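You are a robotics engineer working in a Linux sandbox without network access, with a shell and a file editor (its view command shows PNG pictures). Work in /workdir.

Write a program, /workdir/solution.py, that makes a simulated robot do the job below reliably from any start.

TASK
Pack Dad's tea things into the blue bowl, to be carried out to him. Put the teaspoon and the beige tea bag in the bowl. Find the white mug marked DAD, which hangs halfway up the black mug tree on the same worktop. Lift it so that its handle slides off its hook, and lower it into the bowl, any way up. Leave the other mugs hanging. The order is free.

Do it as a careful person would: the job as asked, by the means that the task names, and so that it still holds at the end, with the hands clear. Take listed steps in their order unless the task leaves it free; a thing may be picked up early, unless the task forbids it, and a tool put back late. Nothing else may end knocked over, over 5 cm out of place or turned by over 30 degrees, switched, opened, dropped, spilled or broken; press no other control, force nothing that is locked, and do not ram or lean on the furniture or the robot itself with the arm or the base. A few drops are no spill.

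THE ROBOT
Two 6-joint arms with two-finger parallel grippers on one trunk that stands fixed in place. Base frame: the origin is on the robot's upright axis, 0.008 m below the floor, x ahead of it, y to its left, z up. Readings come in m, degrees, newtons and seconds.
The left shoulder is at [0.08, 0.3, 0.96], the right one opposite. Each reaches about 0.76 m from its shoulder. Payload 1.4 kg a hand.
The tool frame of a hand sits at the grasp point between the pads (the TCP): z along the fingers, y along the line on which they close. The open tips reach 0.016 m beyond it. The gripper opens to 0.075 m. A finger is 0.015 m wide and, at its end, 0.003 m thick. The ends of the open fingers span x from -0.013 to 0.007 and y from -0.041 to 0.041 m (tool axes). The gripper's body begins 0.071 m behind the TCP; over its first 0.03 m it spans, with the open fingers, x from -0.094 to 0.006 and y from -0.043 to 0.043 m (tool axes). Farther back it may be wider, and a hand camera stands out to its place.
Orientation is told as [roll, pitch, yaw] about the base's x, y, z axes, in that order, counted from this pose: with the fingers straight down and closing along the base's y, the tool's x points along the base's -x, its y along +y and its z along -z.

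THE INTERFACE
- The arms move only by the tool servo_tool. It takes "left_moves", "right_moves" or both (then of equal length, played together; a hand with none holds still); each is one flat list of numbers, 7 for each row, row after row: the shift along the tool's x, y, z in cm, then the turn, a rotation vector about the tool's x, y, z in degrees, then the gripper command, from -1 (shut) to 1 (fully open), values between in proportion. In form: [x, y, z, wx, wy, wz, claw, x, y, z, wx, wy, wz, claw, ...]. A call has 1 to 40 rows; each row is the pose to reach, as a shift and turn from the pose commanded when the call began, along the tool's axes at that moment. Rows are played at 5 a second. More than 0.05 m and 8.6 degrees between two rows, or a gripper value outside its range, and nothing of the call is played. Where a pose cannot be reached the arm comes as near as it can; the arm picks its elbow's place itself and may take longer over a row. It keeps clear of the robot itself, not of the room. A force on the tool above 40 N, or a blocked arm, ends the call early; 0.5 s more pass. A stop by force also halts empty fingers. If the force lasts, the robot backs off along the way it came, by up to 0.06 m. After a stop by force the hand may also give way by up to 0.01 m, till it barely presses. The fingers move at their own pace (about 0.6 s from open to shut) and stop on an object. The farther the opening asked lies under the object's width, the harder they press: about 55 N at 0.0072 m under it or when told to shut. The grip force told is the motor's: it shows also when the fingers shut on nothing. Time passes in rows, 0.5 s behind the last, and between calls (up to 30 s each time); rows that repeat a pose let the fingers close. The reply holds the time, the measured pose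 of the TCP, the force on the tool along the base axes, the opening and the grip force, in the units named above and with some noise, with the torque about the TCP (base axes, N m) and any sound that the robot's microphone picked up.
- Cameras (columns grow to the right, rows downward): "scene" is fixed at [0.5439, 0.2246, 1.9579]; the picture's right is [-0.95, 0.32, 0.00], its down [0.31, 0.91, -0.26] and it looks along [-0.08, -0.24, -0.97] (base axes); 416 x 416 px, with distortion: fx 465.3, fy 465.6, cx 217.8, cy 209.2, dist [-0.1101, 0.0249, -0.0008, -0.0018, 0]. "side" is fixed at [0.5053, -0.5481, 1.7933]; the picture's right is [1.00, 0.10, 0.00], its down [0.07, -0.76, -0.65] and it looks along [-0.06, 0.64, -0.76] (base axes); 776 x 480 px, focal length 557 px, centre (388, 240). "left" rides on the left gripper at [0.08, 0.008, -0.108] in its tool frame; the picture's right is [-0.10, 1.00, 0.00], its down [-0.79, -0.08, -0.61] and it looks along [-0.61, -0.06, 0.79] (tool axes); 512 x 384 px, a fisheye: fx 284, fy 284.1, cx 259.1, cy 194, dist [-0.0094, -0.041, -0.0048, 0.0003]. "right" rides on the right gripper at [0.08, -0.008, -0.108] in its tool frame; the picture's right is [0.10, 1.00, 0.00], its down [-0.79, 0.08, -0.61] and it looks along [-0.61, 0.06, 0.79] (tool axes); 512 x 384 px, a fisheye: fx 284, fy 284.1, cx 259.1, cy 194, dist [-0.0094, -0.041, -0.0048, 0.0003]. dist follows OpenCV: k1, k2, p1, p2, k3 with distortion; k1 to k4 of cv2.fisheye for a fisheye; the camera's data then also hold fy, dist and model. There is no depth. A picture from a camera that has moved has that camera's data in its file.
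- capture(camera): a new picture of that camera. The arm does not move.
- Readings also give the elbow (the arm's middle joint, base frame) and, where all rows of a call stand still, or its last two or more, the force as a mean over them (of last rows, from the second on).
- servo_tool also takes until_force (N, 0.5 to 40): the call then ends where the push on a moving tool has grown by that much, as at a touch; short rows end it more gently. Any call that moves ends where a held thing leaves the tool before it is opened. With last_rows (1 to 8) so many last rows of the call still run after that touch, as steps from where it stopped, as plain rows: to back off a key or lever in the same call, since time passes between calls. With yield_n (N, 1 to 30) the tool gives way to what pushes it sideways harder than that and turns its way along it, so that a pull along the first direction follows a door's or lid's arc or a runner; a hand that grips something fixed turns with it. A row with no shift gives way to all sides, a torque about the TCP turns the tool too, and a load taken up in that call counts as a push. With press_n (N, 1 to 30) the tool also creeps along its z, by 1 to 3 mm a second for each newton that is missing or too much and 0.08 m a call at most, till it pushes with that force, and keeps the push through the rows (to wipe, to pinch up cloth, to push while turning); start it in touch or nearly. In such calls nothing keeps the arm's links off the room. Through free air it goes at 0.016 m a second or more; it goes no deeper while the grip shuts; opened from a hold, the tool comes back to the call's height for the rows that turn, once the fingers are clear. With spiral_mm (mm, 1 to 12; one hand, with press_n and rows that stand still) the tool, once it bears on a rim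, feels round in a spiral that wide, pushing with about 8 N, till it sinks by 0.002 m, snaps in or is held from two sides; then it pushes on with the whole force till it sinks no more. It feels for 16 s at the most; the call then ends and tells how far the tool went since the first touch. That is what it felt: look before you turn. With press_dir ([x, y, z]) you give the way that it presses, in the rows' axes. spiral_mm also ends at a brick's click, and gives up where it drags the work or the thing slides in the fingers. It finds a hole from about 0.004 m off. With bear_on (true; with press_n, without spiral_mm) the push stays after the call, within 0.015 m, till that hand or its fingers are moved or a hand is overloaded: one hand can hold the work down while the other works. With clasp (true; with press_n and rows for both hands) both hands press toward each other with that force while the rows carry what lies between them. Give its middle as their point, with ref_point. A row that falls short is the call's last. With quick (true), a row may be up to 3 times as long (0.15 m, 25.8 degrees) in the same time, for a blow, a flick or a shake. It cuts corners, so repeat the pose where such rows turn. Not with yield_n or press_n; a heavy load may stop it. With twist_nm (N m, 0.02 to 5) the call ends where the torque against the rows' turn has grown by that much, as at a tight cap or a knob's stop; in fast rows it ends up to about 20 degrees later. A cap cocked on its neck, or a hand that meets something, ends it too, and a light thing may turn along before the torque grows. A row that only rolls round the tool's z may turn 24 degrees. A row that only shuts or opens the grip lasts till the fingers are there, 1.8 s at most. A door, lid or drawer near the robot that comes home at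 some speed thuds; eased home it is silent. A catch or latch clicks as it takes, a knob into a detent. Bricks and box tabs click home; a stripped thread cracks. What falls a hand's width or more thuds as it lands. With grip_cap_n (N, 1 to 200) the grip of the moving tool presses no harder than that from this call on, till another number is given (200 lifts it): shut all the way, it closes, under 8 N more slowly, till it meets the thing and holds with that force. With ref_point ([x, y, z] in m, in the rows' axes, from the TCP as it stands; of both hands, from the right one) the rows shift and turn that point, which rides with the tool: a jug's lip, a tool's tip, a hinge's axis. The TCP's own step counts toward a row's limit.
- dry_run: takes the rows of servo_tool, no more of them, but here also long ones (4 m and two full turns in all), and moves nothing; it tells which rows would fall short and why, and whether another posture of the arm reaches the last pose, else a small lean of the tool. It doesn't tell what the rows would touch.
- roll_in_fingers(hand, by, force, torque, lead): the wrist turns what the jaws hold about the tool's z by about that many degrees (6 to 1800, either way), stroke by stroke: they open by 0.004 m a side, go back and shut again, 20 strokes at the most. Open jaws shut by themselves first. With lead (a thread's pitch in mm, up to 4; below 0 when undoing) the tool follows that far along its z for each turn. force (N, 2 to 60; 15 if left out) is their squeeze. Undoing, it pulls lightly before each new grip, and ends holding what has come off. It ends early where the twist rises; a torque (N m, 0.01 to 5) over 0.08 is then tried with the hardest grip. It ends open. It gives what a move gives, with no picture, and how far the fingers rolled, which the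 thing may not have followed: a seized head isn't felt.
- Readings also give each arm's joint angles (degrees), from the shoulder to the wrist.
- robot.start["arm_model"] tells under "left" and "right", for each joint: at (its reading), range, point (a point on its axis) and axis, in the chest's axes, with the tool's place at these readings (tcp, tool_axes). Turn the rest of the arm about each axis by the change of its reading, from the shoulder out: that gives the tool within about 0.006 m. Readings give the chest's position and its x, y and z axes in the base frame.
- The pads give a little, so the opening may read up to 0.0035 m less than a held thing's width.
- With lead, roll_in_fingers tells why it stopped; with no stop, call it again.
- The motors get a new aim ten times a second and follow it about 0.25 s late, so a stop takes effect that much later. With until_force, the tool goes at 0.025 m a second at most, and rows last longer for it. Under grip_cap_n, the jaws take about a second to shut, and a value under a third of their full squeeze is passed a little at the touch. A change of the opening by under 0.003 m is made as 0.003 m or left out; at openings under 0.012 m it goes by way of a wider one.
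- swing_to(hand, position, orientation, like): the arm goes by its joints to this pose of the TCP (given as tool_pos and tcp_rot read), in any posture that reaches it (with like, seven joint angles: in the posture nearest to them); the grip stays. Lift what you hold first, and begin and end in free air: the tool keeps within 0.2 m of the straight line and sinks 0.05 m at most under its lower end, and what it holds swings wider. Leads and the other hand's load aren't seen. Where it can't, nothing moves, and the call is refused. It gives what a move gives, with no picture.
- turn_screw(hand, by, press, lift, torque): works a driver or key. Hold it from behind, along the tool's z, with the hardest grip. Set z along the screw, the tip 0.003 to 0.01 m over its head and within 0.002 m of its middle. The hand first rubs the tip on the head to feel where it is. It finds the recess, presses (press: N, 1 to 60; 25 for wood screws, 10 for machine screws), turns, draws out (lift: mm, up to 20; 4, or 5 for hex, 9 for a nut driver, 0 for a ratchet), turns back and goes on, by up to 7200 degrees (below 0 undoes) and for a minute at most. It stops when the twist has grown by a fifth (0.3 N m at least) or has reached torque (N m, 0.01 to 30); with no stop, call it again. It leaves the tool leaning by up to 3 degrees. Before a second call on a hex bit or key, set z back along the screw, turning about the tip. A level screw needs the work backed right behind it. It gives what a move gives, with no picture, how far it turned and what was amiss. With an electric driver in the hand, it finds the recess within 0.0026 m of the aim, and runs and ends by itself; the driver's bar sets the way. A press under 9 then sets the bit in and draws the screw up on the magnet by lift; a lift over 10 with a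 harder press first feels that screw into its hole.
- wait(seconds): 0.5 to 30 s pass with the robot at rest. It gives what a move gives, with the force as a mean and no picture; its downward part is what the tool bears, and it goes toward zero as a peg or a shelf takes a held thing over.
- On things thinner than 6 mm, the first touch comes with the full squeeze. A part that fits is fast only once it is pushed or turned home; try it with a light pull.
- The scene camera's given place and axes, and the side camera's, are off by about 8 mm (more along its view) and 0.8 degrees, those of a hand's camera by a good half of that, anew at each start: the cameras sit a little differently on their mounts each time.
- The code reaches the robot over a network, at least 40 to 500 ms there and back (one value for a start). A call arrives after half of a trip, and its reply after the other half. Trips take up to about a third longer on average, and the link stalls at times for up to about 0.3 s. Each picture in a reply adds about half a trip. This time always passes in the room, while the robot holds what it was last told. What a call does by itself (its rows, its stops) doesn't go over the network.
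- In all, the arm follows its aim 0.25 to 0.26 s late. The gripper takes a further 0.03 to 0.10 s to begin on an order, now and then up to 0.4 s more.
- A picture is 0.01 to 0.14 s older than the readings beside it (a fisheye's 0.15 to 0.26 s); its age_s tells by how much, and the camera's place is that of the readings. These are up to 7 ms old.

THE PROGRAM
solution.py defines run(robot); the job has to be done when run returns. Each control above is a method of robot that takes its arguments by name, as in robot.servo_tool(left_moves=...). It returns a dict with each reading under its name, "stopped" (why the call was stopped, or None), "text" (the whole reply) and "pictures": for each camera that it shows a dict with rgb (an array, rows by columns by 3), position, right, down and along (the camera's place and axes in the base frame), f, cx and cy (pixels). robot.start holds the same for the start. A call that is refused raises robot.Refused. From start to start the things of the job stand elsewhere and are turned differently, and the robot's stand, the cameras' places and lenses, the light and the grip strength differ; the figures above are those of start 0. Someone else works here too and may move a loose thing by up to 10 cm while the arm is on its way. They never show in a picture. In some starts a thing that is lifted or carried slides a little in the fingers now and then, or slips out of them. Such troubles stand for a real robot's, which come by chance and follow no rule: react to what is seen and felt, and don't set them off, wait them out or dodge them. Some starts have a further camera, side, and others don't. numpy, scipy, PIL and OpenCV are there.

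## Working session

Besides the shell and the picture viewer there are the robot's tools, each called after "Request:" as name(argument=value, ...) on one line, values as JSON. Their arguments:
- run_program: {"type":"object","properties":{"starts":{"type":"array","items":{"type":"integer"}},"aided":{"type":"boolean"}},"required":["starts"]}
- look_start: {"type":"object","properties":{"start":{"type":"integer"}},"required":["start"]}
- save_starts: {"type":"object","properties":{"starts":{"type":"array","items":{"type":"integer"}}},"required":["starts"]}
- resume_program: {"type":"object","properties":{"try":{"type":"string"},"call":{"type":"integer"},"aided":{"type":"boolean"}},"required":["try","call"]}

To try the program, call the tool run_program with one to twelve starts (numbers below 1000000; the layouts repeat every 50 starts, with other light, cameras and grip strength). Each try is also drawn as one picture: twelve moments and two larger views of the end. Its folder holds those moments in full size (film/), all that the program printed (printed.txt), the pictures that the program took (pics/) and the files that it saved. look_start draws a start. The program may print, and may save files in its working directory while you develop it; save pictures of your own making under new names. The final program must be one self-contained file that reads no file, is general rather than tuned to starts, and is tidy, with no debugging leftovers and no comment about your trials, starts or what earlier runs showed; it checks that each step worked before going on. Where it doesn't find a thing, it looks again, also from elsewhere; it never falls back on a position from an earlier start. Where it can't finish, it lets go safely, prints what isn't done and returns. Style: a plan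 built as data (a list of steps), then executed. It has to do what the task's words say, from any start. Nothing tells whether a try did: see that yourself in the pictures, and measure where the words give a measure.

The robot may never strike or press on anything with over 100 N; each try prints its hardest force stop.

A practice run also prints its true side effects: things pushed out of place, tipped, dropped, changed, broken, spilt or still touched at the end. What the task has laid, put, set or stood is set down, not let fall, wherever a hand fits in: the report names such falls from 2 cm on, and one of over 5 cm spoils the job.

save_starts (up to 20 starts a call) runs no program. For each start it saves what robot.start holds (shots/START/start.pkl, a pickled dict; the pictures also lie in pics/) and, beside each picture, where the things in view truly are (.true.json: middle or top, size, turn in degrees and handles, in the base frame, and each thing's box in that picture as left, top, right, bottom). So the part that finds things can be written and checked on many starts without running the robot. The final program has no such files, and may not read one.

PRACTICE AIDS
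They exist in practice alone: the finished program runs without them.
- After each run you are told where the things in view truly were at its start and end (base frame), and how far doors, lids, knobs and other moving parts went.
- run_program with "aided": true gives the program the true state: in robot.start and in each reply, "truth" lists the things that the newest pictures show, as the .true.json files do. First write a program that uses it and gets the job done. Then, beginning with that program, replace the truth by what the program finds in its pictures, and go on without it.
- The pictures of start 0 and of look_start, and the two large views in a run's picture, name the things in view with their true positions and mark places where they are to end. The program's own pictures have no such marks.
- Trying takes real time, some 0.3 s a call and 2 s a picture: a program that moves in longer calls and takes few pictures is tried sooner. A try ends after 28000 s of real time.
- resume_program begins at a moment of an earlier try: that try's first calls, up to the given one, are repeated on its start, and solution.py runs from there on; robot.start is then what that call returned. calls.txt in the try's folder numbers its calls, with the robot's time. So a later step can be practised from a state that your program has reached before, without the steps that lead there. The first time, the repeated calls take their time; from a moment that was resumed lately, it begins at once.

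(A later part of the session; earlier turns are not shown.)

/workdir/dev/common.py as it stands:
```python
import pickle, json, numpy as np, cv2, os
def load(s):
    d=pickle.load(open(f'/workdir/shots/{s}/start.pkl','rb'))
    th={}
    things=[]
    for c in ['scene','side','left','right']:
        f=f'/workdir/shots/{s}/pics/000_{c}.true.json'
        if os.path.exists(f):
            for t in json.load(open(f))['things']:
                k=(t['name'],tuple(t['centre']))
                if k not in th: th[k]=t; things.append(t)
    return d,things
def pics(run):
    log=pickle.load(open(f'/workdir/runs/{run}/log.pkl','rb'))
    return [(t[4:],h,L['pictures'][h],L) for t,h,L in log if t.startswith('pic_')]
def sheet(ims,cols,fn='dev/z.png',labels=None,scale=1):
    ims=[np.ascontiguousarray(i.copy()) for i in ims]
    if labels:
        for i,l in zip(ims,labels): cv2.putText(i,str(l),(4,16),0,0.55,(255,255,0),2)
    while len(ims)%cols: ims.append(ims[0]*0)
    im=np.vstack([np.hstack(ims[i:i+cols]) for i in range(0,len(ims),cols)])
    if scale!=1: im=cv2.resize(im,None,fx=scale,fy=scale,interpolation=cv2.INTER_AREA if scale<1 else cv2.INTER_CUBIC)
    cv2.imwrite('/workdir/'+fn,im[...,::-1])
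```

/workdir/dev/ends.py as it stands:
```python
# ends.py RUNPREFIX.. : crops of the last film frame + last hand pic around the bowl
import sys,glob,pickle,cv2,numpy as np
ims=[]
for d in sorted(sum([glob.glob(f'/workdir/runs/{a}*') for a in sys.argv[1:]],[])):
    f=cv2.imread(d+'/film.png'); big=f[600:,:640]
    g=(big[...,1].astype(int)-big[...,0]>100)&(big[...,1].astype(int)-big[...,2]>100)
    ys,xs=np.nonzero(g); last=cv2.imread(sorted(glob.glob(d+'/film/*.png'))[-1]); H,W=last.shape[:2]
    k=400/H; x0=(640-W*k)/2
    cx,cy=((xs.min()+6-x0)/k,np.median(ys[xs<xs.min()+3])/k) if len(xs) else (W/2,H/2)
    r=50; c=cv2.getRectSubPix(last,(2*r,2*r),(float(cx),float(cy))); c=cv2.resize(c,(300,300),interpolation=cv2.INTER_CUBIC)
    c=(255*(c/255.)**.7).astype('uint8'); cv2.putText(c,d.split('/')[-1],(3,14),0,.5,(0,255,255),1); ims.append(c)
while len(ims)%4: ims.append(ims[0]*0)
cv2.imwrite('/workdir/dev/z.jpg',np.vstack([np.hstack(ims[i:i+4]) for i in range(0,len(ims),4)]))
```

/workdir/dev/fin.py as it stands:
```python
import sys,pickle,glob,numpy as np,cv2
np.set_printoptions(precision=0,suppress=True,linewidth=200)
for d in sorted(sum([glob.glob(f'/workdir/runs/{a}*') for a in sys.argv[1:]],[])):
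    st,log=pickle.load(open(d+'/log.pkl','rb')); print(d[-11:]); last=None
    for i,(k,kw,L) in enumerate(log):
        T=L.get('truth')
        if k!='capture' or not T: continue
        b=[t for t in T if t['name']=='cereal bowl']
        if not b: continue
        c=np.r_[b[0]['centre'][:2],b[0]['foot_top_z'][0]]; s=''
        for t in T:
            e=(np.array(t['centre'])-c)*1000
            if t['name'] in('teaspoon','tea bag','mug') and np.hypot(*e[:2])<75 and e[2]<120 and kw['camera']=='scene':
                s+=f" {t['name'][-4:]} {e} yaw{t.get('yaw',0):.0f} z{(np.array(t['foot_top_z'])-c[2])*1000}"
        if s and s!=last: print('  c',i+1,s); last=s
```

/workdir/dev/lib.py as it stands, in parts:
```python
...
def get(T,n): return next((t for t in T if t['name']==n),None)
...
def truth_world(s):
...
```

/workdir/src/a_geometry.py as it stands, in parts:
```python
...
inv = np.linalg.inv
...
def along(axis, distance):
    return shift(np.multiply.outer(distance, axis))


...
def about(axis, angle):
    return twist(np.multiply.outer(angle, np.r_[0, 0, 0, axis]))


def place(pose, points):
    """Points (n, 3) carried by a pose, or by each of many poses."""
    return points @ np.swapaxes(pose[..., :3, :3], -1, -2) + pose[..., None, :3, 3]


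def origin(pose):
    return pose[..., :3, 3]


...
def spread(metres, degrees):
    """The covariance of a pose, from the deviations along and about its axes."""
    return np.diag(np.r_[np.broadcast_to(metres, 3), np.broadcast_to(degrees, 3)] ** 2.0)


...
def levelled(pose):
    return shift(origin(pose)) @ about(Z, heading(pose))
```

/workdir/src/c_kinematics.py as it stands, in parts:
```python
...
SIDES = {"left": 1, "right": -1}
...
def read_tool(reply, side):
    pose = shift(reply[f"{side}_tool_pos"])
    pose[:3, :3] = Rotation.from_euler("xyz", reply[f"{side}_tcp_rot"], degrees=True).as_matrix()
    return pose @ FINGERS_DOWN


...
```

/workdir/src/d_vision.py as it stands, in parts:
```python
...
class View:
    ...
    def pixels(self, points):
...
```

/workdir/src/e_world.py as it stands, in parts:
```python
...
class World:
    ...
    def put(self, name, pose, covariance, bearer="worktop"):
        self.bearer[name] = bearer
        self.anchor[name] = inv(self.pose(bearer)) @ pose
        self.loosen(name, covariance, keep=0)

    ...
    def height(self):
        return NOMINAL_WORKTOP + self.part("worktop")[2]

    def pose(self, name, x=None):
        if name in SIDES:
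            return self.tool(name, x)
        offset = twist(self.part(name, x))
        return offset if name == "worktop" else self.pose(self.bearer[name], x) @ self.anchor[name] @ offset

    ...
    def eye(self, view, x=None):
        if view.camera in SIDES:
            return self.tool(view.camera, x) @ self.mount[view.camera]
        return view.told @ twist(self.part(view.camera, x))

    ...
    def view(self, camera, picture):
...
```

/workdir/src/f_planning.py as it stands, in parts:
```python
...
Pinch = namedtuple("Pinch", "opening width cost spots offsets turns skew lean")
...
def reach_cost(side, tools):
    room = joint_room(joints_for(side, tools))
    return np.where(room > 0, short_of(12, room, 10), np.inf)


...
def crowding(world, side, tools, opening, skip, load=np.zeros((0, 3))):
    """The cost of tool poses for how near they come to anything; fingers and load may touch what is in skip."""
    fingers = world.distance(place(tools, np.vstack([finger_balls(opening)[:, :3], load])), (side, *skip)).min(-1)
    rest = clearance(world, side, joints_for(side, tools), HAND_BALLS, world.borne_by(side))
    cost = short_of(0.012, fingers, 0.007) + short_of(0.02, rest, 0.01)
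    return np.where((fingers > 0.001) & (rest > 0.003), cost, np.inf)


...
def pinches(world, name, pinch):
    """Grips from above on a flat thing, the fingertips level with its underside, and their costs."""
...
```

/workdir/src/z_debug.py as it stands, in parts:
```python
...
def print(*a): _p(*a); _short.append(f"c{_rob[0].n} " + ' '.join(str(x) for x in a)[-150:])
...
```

Request:
run_program(starts=[10,43,17,22,2,5,9,15], aided=true)

```text
start 10: the program ran to its end; ended at 291 s after 154 calls; force stops 0; side effects: none; picture: runs/016_start10/film.png
truly, at the start (base frame, m): teaspoon middle [0.639, -0.123, 0.913], turned 144.0 degrees; cereal bowl middle [0.545, 0.086, 0.94], turned -87.0 degrees; tea bag middle [0.57, 0.233, 0.913], turned -22.0 degrees; mug middle [0.671, 0.213, 1.101], turned 168.0 degrees; microwave stop button middle [0.661, -0.412, 0.957], slid to -0.0 (shut 0.0, open 0.002); microwave start button middle [0.663, -0.456, 0.957], slid to -0.0 (shut 0.0, open 0.002); microwave door middle [0.667, -0.194, 1.053], turned to 0.0 degrees (shut 0.0, open 100.0); microwave time dial middle [0.653, -0.434, 1.058], turned to 0.0 degrees (shut 0.0, open 330.0); mug middle [0.719, 0.271, 0.986], turned 113.0 degrees; mug middle [0.701, 0.132, 0.986], turned -127.0 degrees; mug tree middle [0.75, 0.196, 1.117], turned -87.0 degrees
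truly, at the end (base frame, m): teaspoon middle [0.553, 0.106, 0.951], turned -94.0 degrees; cereal bowl middle [0.545, 0.086, 0.94], turned -87.0 degrees; tea bag middle [0.545, 0.087, 0.92], turned 2.0 degrees; mug middle [0.53, 0.092, 0.998], turned 125.0 degrees; microwave door middle [0.667, -0.194, 1.053], turned to 0.0 degrees (shut 0.0, open 100.0); microwave time dial middle [0.653, -0.434, 1.058], turned to 0.0 degrees (shut 0.0, open 330.0)
truly, parts that move: microwave stop button slides from 0 (shut) to 2 (open) mm: -0 at the start, -0 to -0 on the way, -0 at the end; microwave start button slides from 0 (shut) to 2 (open) mm: -0 at the start, -0 to -0 on the way, -0 at the end; microwave door turns from 0 (shut) to 100 (open) degrees: 0 at the start, 0 to 0 on the way, 0 at the end; microwave time dial turns from 0 (shut) to 330 (open) degrees: 0 at the start, 0 to 0 on the way, 0 at the end; microwave turntable turns from 0 (shut) to 90 (open) degrees: 0 at the start, 0 to 0 on the way, 0 at the end; pan cupboard door turns from 0 (shut) to 108 (open) degrees: 0 at the start, 0 to 0 on the way, 0 at the end
c43 Trying to put the teaspoon in the bowl: the teaspoon is no longer where it was
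c63 Trying to put the teaspoon in the bowl: the teaspoon has turned in the fingers
chg0.00 gap-0 bag:l t35 l0 s0 w44 chg0.42 gap-1 gap0 gap-1 oon:r t31 l2 s30 w21 chg0.33 dad[0.73 0.  ] mug:l t91 l0 s0 w10 gap14 chg0.92

start 43: the program ran to its end; ended at 329 s after 139 calls; force stops 0; side effects: none; picture: runs/016_start43/film.png
truly, at the start (base frame, m): teaspoon middle [0.686, -0.173, 0.919], turned -141.0 degrees; cereal bowl middle [0.579, -0.02, 0.946], turned -45.0 degrees; tea bag middle [0.496, 0.069, 0.919], turned -143.0 degrees; mug middle [0.587, 0.159, 1.107], turned -150.0 degrees; mug middle [0.584, 0.234, 0.992], turned 155.0 degrees; mug tree middle [0.657, 0.199, 1.123], turned -45.0 degrees; mug middle [0.664, 0.119, 0.992], turned -85.0 degrees; mug middle [0.678, 0.277, 1.107], turned 75.0 degrees
truly, at the end (base frame, m): teaspoon middle [0.607, -0.041, 0.962], turned -168.0 degrees; cereal bowl middle [0.577, -0.017, 0.946], turned -42.0 degrees; tea bag middle [0.578, -0.018, 0.926], turned -120.0 degrees; mug middle [0.568, 0.003, 0.993], turned 153.0 degrees; mug middle [0.584, 0.234, 0.992], turned 155.0 degrees; mug middle [0.678, 0.277, 1.107], turned 75.0 degrees; mug tree middle [0.657, 0.199, 1.123], turned -45.0 degrees; mug middle [0.664, 0.119, 0.992], turned -85.0 degrees
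truly, parts that move: microwave door turns from 0 (shut) to 100 (open) degrees: 0 at the start, 0 to 0 on the way, 0 at the end; microwave turntable turns from 0 (shut) to 90 (open) degrees: 0 at the start, 0 to 0 on the way, 0 at the end; pan cupboard door turns from 0 (shut) to 108 (open) degrees: 0 at the start, 0 to 0 on the way, 0 at the end; microwave stop button slides from 0 (shut) to 2 (open) mm: -0 at the start, -0 to -0 on the way, -0 at the end; microwave time dial turns from 0 (shut) to 330 (open) degrees: 0 at the start, 0 to 0 on the way, 0 at the end; microwave start button slides from 0 (shut) to 2 (open) mm: -0 at the start, -0 to -0 on the way, -0 at the end
c27 Trying to put the tea bag in the bowl: the tea bag is not in the fingers
chg0.00 gap-1 gap-1 bag:l t35 l-0 s0 w46 chg0.62 gap-2 oon:r t50 l0 s0 w6 chg0.57 dad[0.85 0.  ] mug:l t75 l0 s0 w11 gap12 chg0.89

start 17: the program ran to its end; ended at 291 s after 149 calls; force stops 0; side effects: none; picture: runs/016_start17/film.png
truly, at the start (base frame, m): teaspoon middle [0.594, -0.027, 0.922], turned 107.0 degrees; cereal bowl middle [0.524, 0.143, 0.949], turned -88.0 degrees; tea bag middle [0.46, 0.275, 0.922], turned 65.0 degrees; mug middle [0.651, 0.269, 1.11], turned 167.0 degrees; microwave stop button middle [0.635, -0.365, 0.966], slid to -0.0 (shut 0.0, open 0.002); microwave start button middle [0.637, -0.409, 0.966], slid to -0.0 (shut 0.0, open 0.002); microwave time dial middle [0.627, -0.387, 1.067], turned to 0.0 degrees (shut 0.0, open 330.0); mug middle [0.68, 0.187, 0.995], turned -128.0 degrees; microwave door middle [0.643, -0.147, 1.062], turned to 0.0 degrees (shut 0.0, open 100.0); mug middle [0.699, 0.325, 0.995], turned 112.0 degrees; mug tree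 middle [0.729, 0.251, 1.126], turned -88.0 degrees
truly, at the end (base frame, m): teaspoon middle [0.54, 0.08, 0.959], turned 98.0 degrees; cereal bowl middle [0.54, 0.099, 0.949], turned -88.0 degrees; tea bag middle [0.54, 0.097, 0.929], turned 21.0 degrees; mug middle [0.557, 0.118, 1.006], turned 60.0 degrees; microwave time dial middle [0.627, -0.387, 1.067], turned to 0.0 degrees (shut 0.0, open 330.0); microwave door middle [0.643, -0.147, 1.062], turned to 0.0 degrees (shut 0.0, open 100.0); microwave stop button middle [0.635, -0.365, 0.966], slid to -0.0 (shut 0.0, open 0.002); microwave start button middle [0.637, -0.409, 0.966], slid to -0.0 (shut 0.0, open 0.002); mug middle [0.68, 0.187, 0.995], turned -128.0 degrees
truly, parts that move: microwave stop button slides from 0 (shut) to 2 (open) mm: -0 at the start, -0 to -0 on the way, -0 at the end; microwave start button slides from 0 (shut) to 2 (open) mm: -0 at the start, -0 to -0 on the way, -0 at the end; microwave time dial turns from 0 (shut) to 330 (open) degrees: 0 at the start, 0 to 0 on the way, 0 at the end; microwave door turns from 0 (shut) to 100 (open) degrees: 0 at the start, 0 to 0 on the way, 0 at the end; microwave turntable turns from 0 (shut) to 90 (open) degrees: 0 at the start, 0 to 0 on the way, 0 at the end; pan cupboard door turns from 0 (shut) to 108 (open) degrees: 0 at the start, 0 to 0 on the way, 0 at the end
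c27 Trying to put the tea bag in the bowl: stopped in row 8 (left hand): the held thing left the tool; the commanded pose is now the measured one
c46 Trying to put the tea bag in the bowl: the tea bag is not in the fingers
chg0.00 gap-2 gap-1 gap-1 bag:l t25 l-0 s0 w46 chg0.50 gap-3 oon:r t51 l-8 s30 w21 chg0.46 dad[0.88 0.  ] mug:l t90 l0 s0 w10 gap13 chg0.94

start 22: the program ran to its end; ended at 580 s after 277 calls; force stops 0; side effects: tea bag was dropped, not set down; tea bag was let fall 9 cm into its place; picture: runs/016_start22/film.png
truly, at the start (base frame, m): teaspoon middle [0.649, -0.1, 0.923], turned 111.0 degrees; cereal bowl middle [0.642, 0.08, 0.95], turned -89.0 degrees; tea bag middle [0.567, 0.209, 0.923], turned -116.0 degrees; mug middle [0.773, 0.203, 1.11], turned 166.0 degrees; microwave stop button middle [0.686, -0.391, 0.966], slid to -0.0 (shut 0.0, open 0.002); microwave start button middle [0.686, -0.435, 0.966], slid to -0.0 (shut 0.0, open 0.002); microwave time dial middle [0.677, -0.413, 1.068], turned to 0.0 degrees (shut 0.0, open 330.0); microwave door middle [0.699, -0.173, 1.063], turned to 0.0 degrees (shut 0.0, open 100.0); bakeware cupboard door middle [0.548, -0.498, 0.518], turned to 0.0 degrees (shut 0.0, open 108.0); mug middle [0.822, 0.258, 0.995], turned 111.0 degrees
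truly, at the end (base frame, m): teaspoon middle [0.668, 0.062, 0.969], turned -176.0 degrees; cereal bowl middle [0.631, 0.089, 0.95], turned -86.0 degrees; tea bag middle [0.631, 0.089, 0.929], turned 121.0 degrees; mug middle [0.619, 0.108, 0.997], turned 159.0 degrees; microwave door middle [0.699, -0.173, 1.063], turned to -0.0 degrees (shut 0.0, open 100.0); microwave time dial middle [0.677, -0.413, 1.068], turned to 0.0 degrees (shut 0.0, open 330.0)
truly, parts that move: microwave stop button slides from 0 (shut) to 2 (open) mm: -0 at the start, -0 to -0 on the way, -0 at the end; microwave start button slides from 0 (shut) to 2 (open) mm: -0 at the start, -0 to -0 on the way, -0 at the end; microwave time dial turns from 0 (shut) to 330 (open) degrees: 0 at the start, 0 to 0 on the way, 0 at the end; microwave door turns from 0 (shut) to 100 (open) degrees: 0 at the start, 0 to 0 on the way, -0 at the end; bakeware cupboard door turns from 0 (shut) to 108 (open) degrees: 0 at the start, 0 to 0 on the way, 0 at the end; microwave turntable turns from 0 (shut) to 90 (open) degrees: 0 at the start, 0 to 0 on the way, 0 at the end; pan cupboard door turns from 0 (shut) to 108 (open) degrees: 0 at the start, 0 to 0 on the way, 0 at the end
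c29 Trying to put the tea bag in the bowl: stopped in row 13 (left hand): the held thing left the tool; the commanded pose is now the measured one
c46 Trying to put the tea bag in the bowl: the tea bag is not in the fingers
c52 Trying to put the tea bag in the bowl: the tea bag lies otherwise than the grip was planned for
c67 Trying to put the tea bag in the bowl: the tea bag is not in the fingers
c86 Trying to put the tea bag in the bowl: the tea bag is not in the fingers
c92 Trying to put the tea bag in the bowl: the pose is out of reach
c110 Trying to put the tea bag in the bowl: the tea bag is not in the fingers
c128 Trying to put the tea bag in the bowl: the tea bag is not in the fingers
c145 Trying to put the tea bag in the bowl: the tea bag is not in the fingers
c162 Trying to put the tea bag in the bowl: the tea bag is not in the fingers
c183 Trying to put the teaspoon in the bowl: the teaspoon is not in the fingers
c277 Not done: put the tea bag in the bowl
chg0.00 gap-0 bag:l t25 l0 s0 w47 gap-1 gap2 gap0 gap1 gap-0 gap-1 gap2 gap-5 gap-5 oon:r t49 l1 s45 w21 chg0.68 dad[0.77 0.  ] mug:l t91 l-0 s0 w10 gap-1 chg0.91

start 2: the program ran to its end; ended at 257 s after 124 calls; force stops 0; side effects: none; picture: runs/016_start2/film.png
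truly, at the start (base frame, m): teaspoon middle [0.54, -0.278, 0.912], turned 104.0 degrees; cereal bowl middle [0.547, -0.117, 0.939], turned 86.0 degrees; tea bag middle [0.562, 0.04, 0.912], turned -153.0 degrees; mug middle [0.68, 0.022, 1.1], turned 164.0 degrees; microwave door middle [0.65, -0.423, 1.052], turned to 0.0 degrees (shut 0.0, open 100.0); pan cupboard door middle [0.497, -0.222, 0.508], turned to 0.0 degrees (shut 0.0, open 108.0); mug middle [0.705, -0.061, 0.985], turned -131.0 degrees; microwave stop button middle [0.63, -0.64, 0.956], slid to -0.0 (shut 0.0, open 0.002); mug middle [0.731, 0.077, 0.985], turned 109.0 degrees
truly, at the end (base frame, m): teaspoon middle [0.581, -0.068, 0.965], turned -85.0 degrees; cereal bowl middle [0.546, -0.115, 0.939], turned 85.0 degrees; tea bag middle [0.547, -0.116, 0.919], turned 178.0 degrees; mug middle [0.534, -0.116, 0.977], turned 156.0 degrees; microwave door middle [0.65, -0.423, 1.052], turned to 0.0 degrees (shut 0.0, open 100.0)
truly, parts that move: microwave door turns from 0 (shut) to 100 (open) degrees: 0 at the start, 0 to 0 on the way, 0 at the end; pan cupboard door turns from 0 (shut) to 108 (open) degrees: 0 at the start, 0 to 0 on the way, 0 at the end; microwave stop button slides from 0 (shut) to 2 (open) mm: -0 at the start, -0 to -0 on the way, -0 at the end; microwave turntable turns from 0 (shut) to 90 (open) degrees: 0 at the start, 0 to 0 on the way, 0 at the end; microwave time dial turns from 0 (shut) to 330 (open) degrees: 0 at the start, 0 to 0 on the way, 0 at the end; microwave start button slides from 0 (shut) to 2 (open) mm: -0 at the start, -0 to -0 on the way, -0 at the end
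chg0.00 gap0 bag:r t40 l-0 s5 w44 chg0.86 gap2 oon:r t25 l-0 s30 w21 chg0.21 dad[0.85 0.  ] mug:r t99 l0 s0 w10 gap-3 chg0.90

start 5: the program ran to its end; ended at 247 s after 114 calls; force stops 0; side effects: none; picture: runs/016_start5/film.png
truly, at the start (base frame, m): teaspoon middle [0.513, -0.127, 0.917], turned 170.0 degrees; cereal bowl middle [0.505, 0.034, 0.944], turned 12.0 degrees; tea bag middle [0.615, 0.182, 0.917], turned -143.0 degrees; mug middle [0.673, 0.142, 1.104], turned 158.0 degrees; microwave stop button middle [0.559, -0.475, 0.96], slid to -0.0 (shut 0.0, open 0.002); microwave start button middle [0.554, -0.518, 0.96], slid to -0.0 (shut 0.0, open 0.002); microwave door middle [0.601, -0.26, 1.057], turned to 0.0 degrees (shut 0.0, open 100.0); microwave time dial middle [0.547, -0.495, 1.062], turned to 0.0 degrees (shut 0.0, open 330.0); mug middle [0.729, 0.19, 0.989], turned 103.0 degrees; mug middle [0.689, 0.057, 0.989], turned -137.0 degrees; mug tree middle [0.747, 0.112, 1.121], turned -97.0 degrees
truly, at the end (base frame, m): teaspoon middle [0.534, 0.005, 0.961], turned -173.0 degrees; cereal bowl middle [0.505, 0.034, 0.944], turned 12.0 degrees; tea bag middle [0.506, 0.034, 0.924], turned -150.0 degrees; mug middle [0.5, 0.054, 0.991], turned 121.0 degrees; microwave door middle [0.601, -0.26, 1.057], turned to 0.0 degrees (shut 0.0, open 100.0); microwave time dial middle [0.547, -0.495, 1.062], turned to 0.0 degrees (shut 0.0, open 330.0); microwave stop button middle [0.559, -0.475, 0.96], slid to -0.0 (shut 0.0, open 0.002); microwave start button middle [0.554, -0.518, 0.96], slid to -0.0 (shut 0.0, open 0.002)
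truly, parts that move: microwave stop button slides from 0 (shut) to 2 (open) mm: -0 at the start, -0 to -0 on the way, -0 at the end; microwave start button slides from 0 (shut) to 2 (open) mm: -0 at the start, -0 to -0 on the way, -0 at the end; microwave door turns from 0 (shut) to 100 (open) degrees: 0 at the start, 0 to 0 on the way, 0 at the end; microwave time dial turns from 0 (shut) to 330 (open) degrees: 0 at the start, 0 to 0 on the way, 0 at the end; microwave turntable turns from 0 (shut) to 90 (open) degrees: 0 at the start, 0 to 0 on the way, 0 at the end; pan cupboard door turns from 0 (shut) to 108 (open) degrees: 0 at the start, 0 to 0 on the way, 0 at the end
chg0.00 gap-1 bag:l t45 l-0 s0 w44 chg0.43 gap-1 oon:r t20 l0 s0 w6 chg0.45 dad[0.7 0. ] mug:l t91 l0 s0 w10 gap2 chg0.93

start 9: the program ran to its end; ended at 260 s after 131 calls; force stops 0; side effects: none; picture: runs/016_start9/film.png
truly, at the start (base frame, m): teaspoon middle [0.569, -0.266, 0.907], turned 140.0 degrees; cereal bowl middle [0.568, -0.062, 0.934], turned 145.0 degrees; tea bag middle [0.554, 0.163, 0.907], turned 57.0 degrees; mug middle [0.742, 0.135, 1.094], turned 161.0 degrees; microwave stop button middle [0.628, -0.451, 0.95], slid to -0.0 (shut 0.0, open 0.002); microwave start button middle [0.625, -0.494, 0.95], slid to -0.0 (shut 0.0, open 0.002); microwave door middle [0.659, -0.235, 1.047], turned to 0.0 degrees (shut 0.0, open 100.0); microwave time dial middle [0.617, -0.472, 1.052], turned to 0.0 degrees (shut 0.0, open 330.0); mug middle [0.796, 0.187, 0.979], turned 106.0 degrees; microwave turntable middle [0.833, -0.255, 0.952], turned to 0.0 degrees (shut 0.0, open 90.0)
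truly, at the end (base frame, m): teaspoon middle [0.6, -0.062, 0.948], turned -131.0 degrees; cereal bowl middle [0.568, -0.062, 0.934], turned 145.0 degrees; tea bag middle [0.569, -0.062, 0.914], turned 60.0 degrees; mug middle [0.542, -0.057, 0.983], turned 178.0 degrees; microwave door middle [0.659, -0.235, 1.047], turned to 0.0 degrees (shut 0.0, open 100.0); microwave time dial middle [0.617, -0.472, 1.052], turned to 0.0 degrees (shut 0.0, open 330.0); microwave stop button middle [0.628, -0.451, 0.95], slid to -0.0 (shut 0.0, open 0.002)
truly, parts that move: microwave stop button slides from 0 (shut) to 2 (open) mm: -0 at the start, -0 to -0 on the way, -0 at the end; microwave start button slides from 0 (shut) to 2 (open) mm: -0 at the start, -0 to -0 on the way, -0 at the end; microwave door turns from 0 (shut) to 100 (open) degrees: 0 at the start, 0 to 0 on the way, 0 at the end; microwave time dial turns from 0 (shut) to 330 (open) degrees: 0 at the start, 0 to 0 on the way, 0 at the end; microwave turntable turns from 0 (shut) to 90 (open) degrees: 0 at the start, 0 to 0 on the way, 0 at the end; pan cupboard door turns from 0 (shut) to 108 (open) degrees: 0 at the start, 0 to 0 on the way, 0 at the end; left fryer dial turns from 0 (shut) to 270 (open) degrees: 0 at the start, 0 to 0 on the way, 0 at the end; left fryer drawer slides from 0 (shut) to 230 (open) mm: 0 at the start, 0 to 0 on the way, 0 at the end
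c47 Trying to put the teaspoon in the bowl: the teaspoon lies otherwise than the grip was planned for
chg0.00 gap-1 bag:l t25 l-0 s0 w47 chg0.48 gap-2 oon:r t25 l0 s0 w21 chg0.45 dad[0.77 0.  ] mug:l t90 l-0 s0 w10 gap1 chg0.91

start 15: the program ran to its end; ended at 284 s after 121 calls; force stops 0; side effects: none; picture: runs/016_start15/film.png
truly, at the start (base frame, m): teaspoon middle [0.548, -0.26, 0.913], turned 85.0 degrees; cereal bowl middle [0.569, 0.014, 0.94], turned -94.0 degrees; tea bag middle [0.532, 0.174, 0.913], turned -75.0 degrees; mug middle [0.709, 0.126, 1.1], turned 161.0 degrees; microwave door middle [0.659, -0.283, 1.053], turned to 0.0 degrees (shut 0.0, open 100.0); microwave stop button middle [0.629, -0.499, 0.956], slid to -0.0 (shut 0.0, open 0.002); microwave start button middle [0.626, -0.543, 0.956], slid to -0.0 (shut 0.0, open 0.002); microwave time dial middle [0.618, -0.52, 1.058], turned to 0.0 degrees (shut 0.0, open 330.0); mug middle [0.763, 0.177, 0.985], turned 106.0 degrees; mug middle [0.73, 0.042, 0.985], turned -134.0 degrees; mug tree middle [0.785, 0.1, 1.116], turned -94.0 degrees
truly, at the end (base frame, m): teaspoon middle [0.617, -0.011, 0.962], turned 104.0 degrees; cereal bowl middle [0.569, 0.014, 0.94], turned -93.0 degrees; tea bag middle [0.57, 0.013, 0.92], turned -122.0 degrees; mug middle [0.556, 0.026, 0.985], turned 172.0 degrees; microwave door middle [0.659, -0.283, 1.053], turned to 0.0 degrees (shut 0.0, open 100.0)
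truly, parts that move: microwave door turns from 0 (shut) to 100 (open) degrees: 0 at the start, 0 to 0 on the way, 0 at the end; microwave stop button slides from 0 (shut) to 2 (open) mm: -0 at the start, -0 to -0 on the way, -0 at the end; microwave start button slides from 0 (shut) to 2 (open) mm: -0 at the start, -0 to -0 on the way, -0 at the end; microwave time dial turns from 0 (shut) to 330 (open) degrees: 0 at the start, 0 to 0 on the way, 0 at the end; microwave turntable turns from 0 (shut) to 90 (open) degrees: 0 at the start, 0 to 0 on the way, 0 at the end; pan cupboard door turns from 0 (shut) to 108 (open) degrees: 0 at the start, 0 to 0 on the way, 0 at the end
chg0.00 gap-1 bag:l t25 l-0 s0 w46 chg0.54 gap-1 oon:r t41 l0 s15 w6 chg0.85 dad[0.88 0.  ] mug:l t91 l0 s0 w10 gap2 chg0.90
```

```bash
cd /workdir && cat > dev/bag.py <<'E'
from lib import *
for d in sorted(sum([glob.glob(f'/workdir/runs/{a}*') for a in sys.argv[2:]],[])):
    st,log=pickle.load(open(d+'/log.pkl','rb')); lines=open(d+'/detail.txt').read().split('\n'); n=sys.argv[1]
    for i,l in enumerate(lines):
        if l=='> take '+n:
            c=int(lines[i+1].split()[0][1:]); h='left' if lines[i+1].split()[1]=='l' else 'right'; z=lines[i+1].split(']')[0].split()[-1]
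            s=f"{d[-11:]} c{c} z{z} t{np.degrees(np.arccos(-read_tool(log[c-1][2],h)[2,2])):.0f}"
            for k in (c-2,c-1,c):
                L=log[k][2]; t=get(L.get('truth') or [],n)
                s+=f" | w{L[h+'_width']*1000:.1f} g{L[h+'_gripper_force']:.1f} hz{L[h+'_tool_pos'][2]*1000:.0f}"+(f" z{t['centre'][2]*1000:.0f} y{t['yaw']:.0f} t{t['tilt']}" if t else '')
            print(s, [x[-25:] for x in lines[i+1:i+8] if 'Trying' in x])
E
cd dev; python3 bag.py "tea bag" 015 016
```

```text
/015_start1 c27 z0.015 t52 | w74.9 g0.1 hz934 z919 y119 t0 | w47.4 g4.3 hz934 z919 y119 t0 | w47.4 g4.2 hz972 z956 y119 t1 []
015_start10 c25 z0.017 t33 | w75.0 g0.0 hz919 z913 y-22 t0 | w44.5 g5.8 hz919 z913 y-22 t0 | w44.5 g5.9 hz964 z957 y-22 t1 []
015_start17 c26 z0.016 t17 | w74.9 g0.0 hz938 z922 y65 t0 | w46.1 g4.8 hz938 z922 y65 t0 | w46.1 g4.5 hz988 z971 y65 t1 []
/015_start2 c27 z0.018 t42 | w74.9 g0.0 hz931 z912 y-153 t0 | w43.9 g5.1 hz932 z912 y-157 t0 | w43.9 g5.3 hz972 z952 y-158 t1 []
015_start22 c26 z0.017 t27 | w74.7 g0.1 hz941 z923 y-116 t0 | w46.6 g5.8 hz941 z923 y-117 t0 | w46.6 g4.8 hz987 z969 y-117 t0 []
015_start38 c26 z0.016 t13 | w74.9 g0.1 hz930 z919 y-74 t0 | w43.7 g5.8 hz930 z919 y-74 t0 | w43.7 g6.3 hz981 z967 y-73 t0 []
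015_start43 c26 z0.016 t39 | w75.0 g0.0 hz941 z919 y-143 t0 | w46.6 g5.0 hz942 z919 y-144 t0 | w46.6 g4.9 hz986 z962 y-144 t1 ['e is now the measured one']
/015_start7 c27 z0.016 t45 | w75.0 g0.0 hz920 z910 y-95 t0 | w49.1 g3.9 hz920 z910 y-99 t0 | w45.0 g6.3 hz954 z938 y-99 t0 []
016_start10 c25 z0.017 t33 | w75.0 g0.0 hz919 z913 y-22 t0 | w44.1 g6.5 hz919 z913 y-22 t0 | w44.1 g5.6 hz963 z957 y-22 t1 []
016_start15 c26 z0.017 t24 | w74.9 g0.1 hz926 z913 y-75 t0 | w46.0 g5.8 hz925 z913 y-75 t0 | w46.0 g5.7 hz972 z958 y-75 t1 []
016_start17 c26 z0.016 t17 | w74.9 g0.1 hz938 z922 y65 t0 | w46.1 g4.8 hz938 z922 y65 t0 | w17.3 g0.0 hz991 z922 y65 t0 ['e is now the measured one']
016_start17 c45 z0.016 t26 | w74.9 g0.0 hz938 z922 y65 t0 | w57.2 g3.8 hz938 z922 y65 t0 | w32.4 g0.0 hz987 z922 y65 t0 ['bag is not in the fingers']
016_start17 c63 z0.016 t27 | w74.9 g0.0 hz940 z922 y65 t0 | w46.1 g4.4 hz940 z922 y65 t0 | w46.1 g4.7 hz990 z972 y65 t1 []
/016_start2 c27 z0.017 t42 | w74.9 g0.1 hz931 z912 y-153 t0 | w44.2 g5.0 hz932 z912 y-158 t0 | w44.2 g4.9 hz976 z956 y-158 t1 []
016_start22 c26 z0.018 t27 | w75.1 g0.0 hz941 z923 y-116 t0 | w46.6 g5.4 hz942 z923 y-117 t0 | w46.6 g4.8 hz989 z971 y-117 t0 ['e is now the measured one']
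016_start22 c46 z0.031 t52 | w74.7 g0.0 hz970 z930 y117 t180 | w0.7 g0.1 hz962 z930 y116 t180 | w74.7 g0.0 hz969 z930 y115 t180 ['bag is not in the fingers']
016_start22 c67 z0.051 t53 | w74.7 g0.1 hz982 z930 y115 t180 | w0.4 g0.0 hz978 z930 y115 t180 | w74.7 g0.0 hz983 z930 y114 t180 ['bag is not in the fingers']
016_start22 c86 z0.049 t53 | w74.7 g0.0 hz979 z930 y114 t180 | w0.0 g1.4 hz977 z930 y114 t180 | w74.7 g0.1 hz978 z930 y110 t180 ['bag is not in the fingers']
016_start22 c110 z0.036 t51 | w74.7 g0.2 hz971 z930 y110 t180 | w0.0 g0.1 hz964 z930 y110 t180 | w74.7 g0.0 hz966 z931 y120 t178 ['bag is not in the fingers']
016_start22 c128 z0.034 t51 | w74.7 g0.2 hz970 z930 y120 t180 | w0.0 g0.1 hz963 z930 y120 t180 | w74.7 g0.1 hz967 z930 y123 t179 ['bag is not in the fingers']
016_start22 c145 z0.034 t51 | w74.7 g0.0 hz965 z930 y123 t180 | w0.0 g0.0 hz962 z930 y123 t180 | w74.7 g0.0 hz963 z930 y121 t179 ['bag is not in the fingers']
016_start22 c162 z0.036 t48 | w75.1 g0.1 hz967 z930 y121 t180 | w0.0 g0.1 hz964 z930 y121 t180 | w75.1 g0.1 hz967 z930 y121 t180 ['bag is not in the fingers']
016_start43 c26 z0.017 t29 | w74.9 g0.1 hz939 z919 y-143 t0 | w48.5 g3.6 hz940 z919 y-143 t0 | w42.0 g9.6 hz987 z964 y-144 t1 ['bag is not in the fingers']
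016_start43 c44 z0.016 t39 | w75.0 g0.1 hz942 z919 y-144 t0 | w45.5 g5.6 hz942 z919 y-144 t0 | w45.5 g5.5 hz988 z965 y-144 t1 []
/016_start5 c27 z0.015 t48 | w74.9 g0.1 hz934 z917 y-143 t0 | w44.5 g5.3 hz934 z917 y-143 t0 | w44.5 g5.7 hz973 z954 y-144 t1 []
/016_start9 c28 z0.016 t28 | w74.8 g0.1 hz924 z907 y57 t0 | w47.0 g4.1 hz924 z907 y57 t0 | w47.0 g4.4 hz970 z951 y57 t0 []
```

```bash
cd /workdir && for f in runs/01[56]*/detail.txt; do awk -v f=$(echo $f | cut -d/ -f2) '/^> /{a=$2" "$3} /pic/&&(a=="take tea"||a=="set_down tea")&&!/scene|side/{m=""; for(i=1;i<=NF;i++){if($i~/^bag\[/){split(substr($i,5),p,",")} if($i~/^bowl\[/){split(substr($i,6),q,",")}}; s=s" |"substr(a,1,1)" "(p[1]-q[1])","(p[2]-q[2])","(p[3]-q[3])} / w /&&a=="set_down tea"{s=s" w"substr($(NF-2),4)} END{print f,s}' $f; done | cut -c1-200; sed -n '/set_down tea bag/,/Trying/p' runs/016_start22/detail.txt | head -5 | cut -c1-150; grep -n "^ *2[5-9]\|^ *30" runs/016_start22/calls.txt | cut -c1-100
```

```text
015_start1  |t -4,-22,1 w474 |s 6,-3,0 w474 |s 7,-2,-1 w474 w474 |s 7,-2,-1 w474 w654 w654
015_start10  |t 2,0,0 w445 |s -1,1,0 w445 w445 w445 |s -1,0,0 w445 w626 w626
015_start17  |t -3,0,-1 w461 |s -1,0,0 w461 w461 w461 |s -1,1,-1 w461 w637 w637
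015_start2  |t -3,0,1 w439 |s -1,-1,0 w439 w439 w439 |s -1,-2,0 w439 w619 w619
015_start22  |t -3,1,0 w466 |s -2,0,2 w466 w466 w466 |s -1,0,2 w466 w644 w644
015_start38  |t -1,3,1 w437 |s -1,2,2 w437 w437 w437 w437 |s 0,1,2 w437 w617 w617
015_start43  |t -1,-6,-1 w w75
015_start7  |t 2,1,5 w45 |s 1,0,4 w45 w45 w45 |s 1,-2,4 w45 w629 w631
016_start10  w441 |s -1,0,2 w441 w441 |s 0,-1,2 w441 w622 w622
016_start15  w46 |s -1,1,0 w46 |s 0,0,-1 w46 |s -1,-1,-1 w46 |s -1,0,0 w46 w46 |s 0,0,0 w46 w64 w64
016_start17  w461 |s -1,1,0 w461 w461 w461 w461 |s 1,0,6 w461 w641 w641
016_start2  w442 |s -1,-1,0 w442 w442 |s -1,-1,0 w442 w622 w622
016_start22  w w751 w751
016_start43  w455 |s 1,0,0 w455 w455 w455 w455 |s 1,-1,3 w455 w634 w635
016_start5  w445 |s 1,0,0 w445 w445 w445 w445 |s 1,-2,-1 w443 w623 w623
016_start9  w47 |s 0,0,-1 w47 w47 w47 |s 0,1,-2 w47 w651 w651
> set_down tea bag
  pic9 c28 scene bowl+0.93/1.0 tree+0.85/0.3 room+1.00/0.8 spoon+1.00/1.0 |  bowl[-6,4,2]  bag[-6,5,3] poon[-6,4,3] dad [0. 0.]
   STOP stopped in row 13 (left hand): the held thing left the tool; the commanded pose is now the measured one
Trying to put the tea bag in the bowl: stopped in row 13 (left hand): the held thing left the tool; the commanded pose is now the measured one
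25:25 55.6 s servo_tool
26:26 59.2 s servo_tool
27:27 61.5 s servo_tool
28:28 61.7 s capture
29:29 67.5 s servo_tool
30:30 69.8 s servo_tool
250:250 534.5 s servo_tool
251:251 534.7 s capture
252:252 535.3 s capture
253:253 542.0 s servo_tool
254:254 542.2 s capture
255:255 548.6 s servo_tool
256:256 548.8 s capture
257:257 551.0 s servo_tool
258:258 553.4 s servo_tool
259:259 553.6 s capture
260:260 555.6 s servo_tool
261:261 556.7 s servo_tool
262:262 557.8 s servo_tool
263:263 558.9 s servo_tool
264:264 560.0 s servo_tool
265:265 561.2 s servo_tool
266:266 562.3 s servo_tool
267:267 563.5 s servo_tool
268:268 564.5 s servo_tool
269:269 565.6 s servo_tool
270:270 566.7 s servo_tool
271:271 569.0 s servo_tool
272:272 571.1 s servo_tool
273:273 573.8 s servo_tool
274:274 578.5 s servo_tool
275:275 578.7 s capture
276:276 579.3 s capture
277:277 580.0 s capture
```

```bash
cd /workdir/dev && cat > u10.py <<'E'
from lib import *
for s in sys.argv[1:]:
    w=truth_world(int(s)); out=f"{s} x{w.pose('bowl')[0,3]:.2f}"
    for y in (0,22,45,67):
        w.put('tea bag',levelled(w.pose('bowl'))@along(Z,.007)@about(Z,y),spread(.001,1)); best=(1,0,0,0)
        for op,sk in((.064,3),(.07,7),(.075,11)):
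            p=Pinch(op,.046,0,[0],(-.018,-.009,0,.009,.018),(0,90,180,270),sk,2)
            g,c=pinches(w,'tea bag',p); tips=place(g.at,np.array([[.004,.0275,.016],[.004,-.0275,.016]]))[...,2].max(1)-w.height()
            for side in SIDES:
                ok=np.isfinite(reach_cost(side,g.at)+reach_cost(side,g.hover))&(tips<.03); i=np.nonzero(ok)[0]
                if len(i): i=i[np.isfinite(crowding(w,side,g.at[i],op,('tea bag','worktop')))]
                if len(i): k=i[tips[i].argmin()]; best=min(best,(tips[k],op,np.degrees(np.arccos(-g.at[k,2,2])),0))
        out+=f" | {best[0]*1000:.0f} o{best[1]*1000:.0f} t{best[2]:.0f}"
    print(out,flush=True)
E
./par u10.py | sort -k2 | awk 'NR%2==0'
```

```text
5 x0.51 | 14 o64 t25 | 14 o64 t25 | 14 o64 t25 | 14 o64 t25
49 x0.52 | 14 o64 t25 | 14 o64 t25 | 14 o64 t25 | 14 o64 t25
16 x0.52 | 14 o64 t30 | 14 o64 t30 | 14 o64 t30 | 14 o64 t30
1 x0.53 | 14 o64 t25 | 14 o64 t30 | 14 o64 t25 | 14 o64 t25
36 x0.53 | 14 o64 t30 | 14 o64 t30 | 14 o64 t30 | 14 o64 t30
34 x0.54 | 14 o64 t20 | 14 o64 t25 | 14 o64 t20 | 14 o64 t20
2 x0.55 | 14 o64 t25 | 14 o64 t25 | 14 o64 t25 | 14 o64 t25
10 x0.55 | 14 o64 t25 | 14 o64 t30 | 14 o64 t25 | 14 o64 t25
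12 x0.55 | 14 o64 t30 | 14 o64 t30 | 14 o64 t30 | 14 o64 t30
48 x0.55 | 14 o64 t35 | 14 o64 t35 | 14 o64 t30 | 14 o64 t30
14 x0.56 | 14 o64 t20 | 14 o64 t25 | 14 o64 t25 | 14 o64 t20
6 x0.56 | 14 o64 t25 | 14 o64 t30 | 14 o64 t25 | 14 o64 t25
23 x0.56 | 14 o64 t30 | 14 o64 t30 | 14 o64 t30 | 14 o64 t35
26 x0.56 | 14 o64 t30 | 14 o64 t35 | 14 o64 t30 | 14 o64 t30
31 x0.56 | 14 o64 t30 | 14 o64 t35 | 14 o64 t30 | 14 o64 t30
32 x0.56 | 14 o64 t35 | 14 o64 t30 | 14 o64 t30 | 14 o64 t35
13 x0.56 | 14 o64 t35 | 14 o64 t35 | 14 o64 t35 | 14 o64 t35
38 x0.56 | 15 o64 t40 | 14 o64 t35 | 14 o64 t35 | 14 o64 t35
9 x0.57 | 14 o64 t30 | 14 o64 t30 | 14 o64 t30 | 14 o64 t35
43 x0.58 | 15 o64 t40 | 14 o64 t35 | 15 o64 t40 | 15 o64 t45
40 x0.58 | 15 o64 t40 | 15 o64 t45 | 15 o64 t40 | 15 o64 t40
37 x0.59 | 14 o64 t35 | 14 o64 t35 | 14 o64 t35 | 15 o64 t45
29 x0.59 | 15 o64 t40 | 15 o64 t45 | 15 o64 t40 | 15 o64 t40
27 x0.61 | 15 o64 t45 | 16 o64 t50 | 15 o64 t45 | 15 o64 t45
22 x0.64 | 15 o64 t45 | 18 o64 t50 | 15 o64 t45 | 15 o64 t45
```

```bash
cd /workdir && python3 dev/fin.py 016 | sed -E 's/ +bag \[[^]]*\] yaw[-0-9]+ z\[[^]]*\]//' | grep -v "^  c [0-9]*$" | awk '{k=$0; sub(/c [0-9]+/,"",k); if(k!=p)print; p=k}' | cut -c1-150; for f in runs/016*/detail.txt; do grep -A3 "> confirm teaspoon" $f | grep pic | tail -1 | cut -c1-170; done; python3 dev/ends.py 016
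```

```text
016_start10
  c 114  poon [ 0. 19. 40.] yaw-91 z[ 8. 71.]
  c 152  poon [ 8. 20. 41.] yaw-94 z[ 9. 73.] mug [-15.   6.  88.] yaw125 z[ 11. 164.]
016_start15
  c 76  poon [ 30. -25.  47.] yaw88 z[ 9. 85.]
  c 119  poon [ 48. -25.  53.] yaw104 z[ 8. 97.] mug [-13.  12.  76.] yaw172 z[ 11. 140.]
016_start17
  c 110  poon [  7. -17.  40.] yaw108 z[ 8. 72.]
  c 147  poon [  0. -19.  40.] yaw98 z[ 8. 72.] mug [17. 19. 87.] yaw60 z[ 10. 164.]
/016_start2
  c 73  poon [11. 42. 48.] yaw-57 z[ 7. 89.]
  c 120  poon [35. 47. 56.] yaw-85 z[  7. 105.] mug [-12.  -1.  68.] yaw156 z[  9. 126.]
016_start22
  c 230  poon [ 35. -22.  48.] yaw-172 z[12. 84.]
  c 275  poon [ 37. -27.  50.] yaw-176 z[14. 86.] mug [-12.  19.  78.] yaw159 z[ 11. 145.]
016_start43
  c 89  poon [ 30. -18.  45.] yaw-168 z[12. 78.]
  c 137  poon [ 30. -24.  46.] yaw-168 z[ 7. 84.] mug [-9. 20. 77.] yaw153 z[ 10. 145.]
/016_start5
  c 73  poon [ 28. -26.  47.] yaw180 z[13. 81.]
  c 112  poon [ 29. -29.  48.] yaw-173 z[ 9. 87.] mug [-5. 20. 78.] yaw121 z[ 11. 146.]
/016_start9
  c 80  poon [21. 13. 42.] yaw-120 z[11. 74.]
  c 129  poon [32.  0. 45.] yaw-131 z[10. 81.] mug [-26.   5.  80.] yaw178 z[  6. 154.]
  pic32 c115 scene bowl+0.86/1.0 tree+0.78/0.6 room+0.99/0.9 spoonX0.32/0.9 |  bowl[5,-13,2]  bag[5,-14,2] poon[5,-14,4] dad [0.73 0.  ]
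  pic26 c77 scene bowl+0.91/1.0 tree+0.92/0.5 room+1.00/0.9 spoon+0.64/1.0 |  bowl[5,0,-1]  bag[3,1,-1] poon[3,-1,-2] dad [0.88 0.  ]
  pic31 c111 scene bowl+0.82/1.0 tree+0.86/0.6 room+1.00/0.9 spoon+1.00/1.0 |  bowl[-5,6,1]  bag[-5,7,1] poon[-5,10,37] dad [0.88 0.  ]
  pic23 c74 scene bowl+0.76/0.3 room+0.89/0.8 |  bowl[1,-4,1]  bag[2,-4,8] poon[0,-13,4] dad [0.85 0.  ]
  pic57 c231 scene bowl+0.77/1.0 tree+0.93/0.3 room+1.00/1.0 bag+0.81/1.0 spoon+1.00/1.0 |  bowl[-5,1,2]  bag[-6,1,1] poon[-8,1,28] dad [0.41 0.  ]
  pic27 c90 scene bowl+0.90/0.9 room+1.00/0.8 spoon+1.00/1.0 |  bowl[7,21,1]  bag[5,19,10] poon[5,23,5] dad [0. 0.]
  pic23 c74 scene bowl+0.86/1.0 tree+0.82/0.7 room+1.00/0.9 spoon+1.00/1.0 |  bowl[1,8,0]  bag[0,7,0] poon[-1,9,7] dad [0.7 0. ]
  pic26 c81 scene bowl+0.86/1.0 tree+0.82/0.6 room+0.99/1.0 spoon+1.00/1.0 |  bowl[-2,8,3]  bag[-1,6,3] poon[-2,9,13] dad [0.42 0.  ]
```

View /workdir/dev/z.jpg

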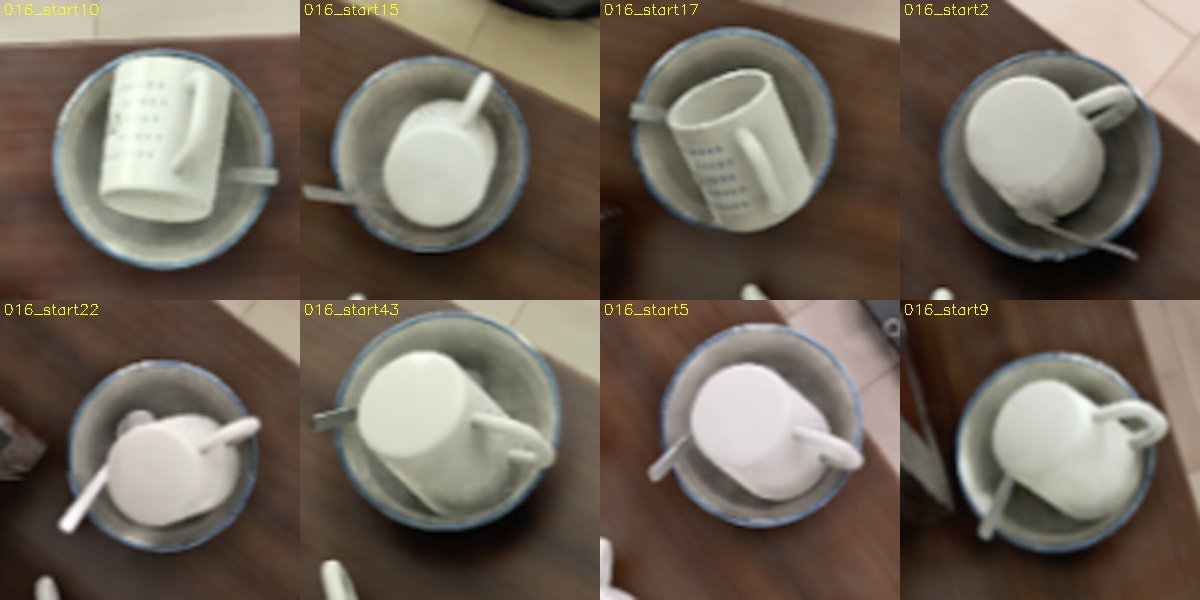

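```bash
cd /workdir && python3 -c "
import json
d=json.load(open('shots/2/pics/000_scene.true.json'))
print({k:v for k,v in d.items() if k!='things'})
print([t for t in d['things'] if 'bowl' in t['name'] or 'goal' in str(t)])
import cv2
f=cv2.imread('runs/016_start2/film.png'); g=f[600:]; import numpy as np
m=(g[...,1].astype(int)-g[...,0]>100)&(g[...,1].astype(int)-g[...,2]>100); ys,xs=np.nonzero(m[:,:640]); cv2.imwrite('dev/z.jpg',cv2.resize(g[ys.min()-25:ys.max()+25,xs.min()-10:xs.max()+20],None,fx=4,fy=4,interpolation=cv2.INTER_CUBIC))
"
```

```text
{'time_s': 0.0}
[{'name': 'cereal bowl', 'centre': [0.547, -0.117, 0.939], 'size': [0.15, 0.146, 0.061], 'yaw': 86.0, 'tilt': 0, 'foot_top_z': [0.909, 0.97], 'box': [141, 227, 217, 298]}]
```

View /workdir/dev/z.jpg

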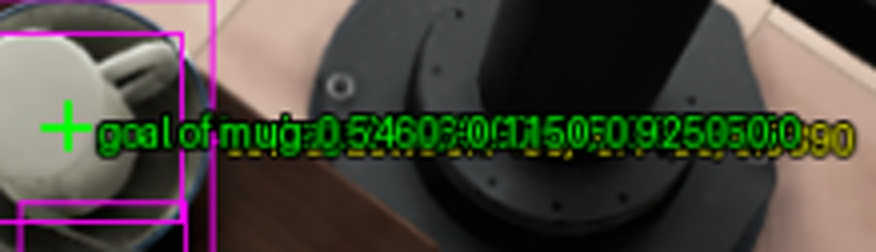

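```bash
cd /workdir/dev && cat > u11.py <<'E'
from lib import *
ims=[];o=[]
for s in range(50):
    w=truth_world(s); st,T=load(s); v=w.view('scene',st['pictures']['scene']); e=origin(inv(w.pose('room'))@w.eye(v)); o.append((round(e[0],2),s))
    if e[0]>.15:
        im=(np.clip(v.image,0,1.1)**.7/1.07*255).astype('uint8').copy()
        for x,col in((.24,(255,0,0)),(.28,(0,255,0)),(.32,(0,0,255))):
            for q in v.pixels(place(inv(w.eye(v))@w.pose('room'),np.linspace((x,-1,.47),(x,.05,.47),40))): cv2.circle(im,tuple(int(c) for c in q),1,col,-1)
        ims.append(im)
print(sorted(o)[::-1][:12]); sheet(ims[:6],3,'dev/z.jpg')
E
python3 u11.py
```

```text
[(np.float64(0.32), 2), (np.float64(0.28), 43), (np.float64(0.27), 25), (np.float64(0.25), 44), (np.float64(0.22), 12), (np.float64(0.2), 27), (np.float64(0.17), 28), (np.float64(0.17), 19), (np.float64(0.17), 15), (np.float64(0.16), 46), (np.float64(0.16), 45), (np.float64(0.16), 37)]
```

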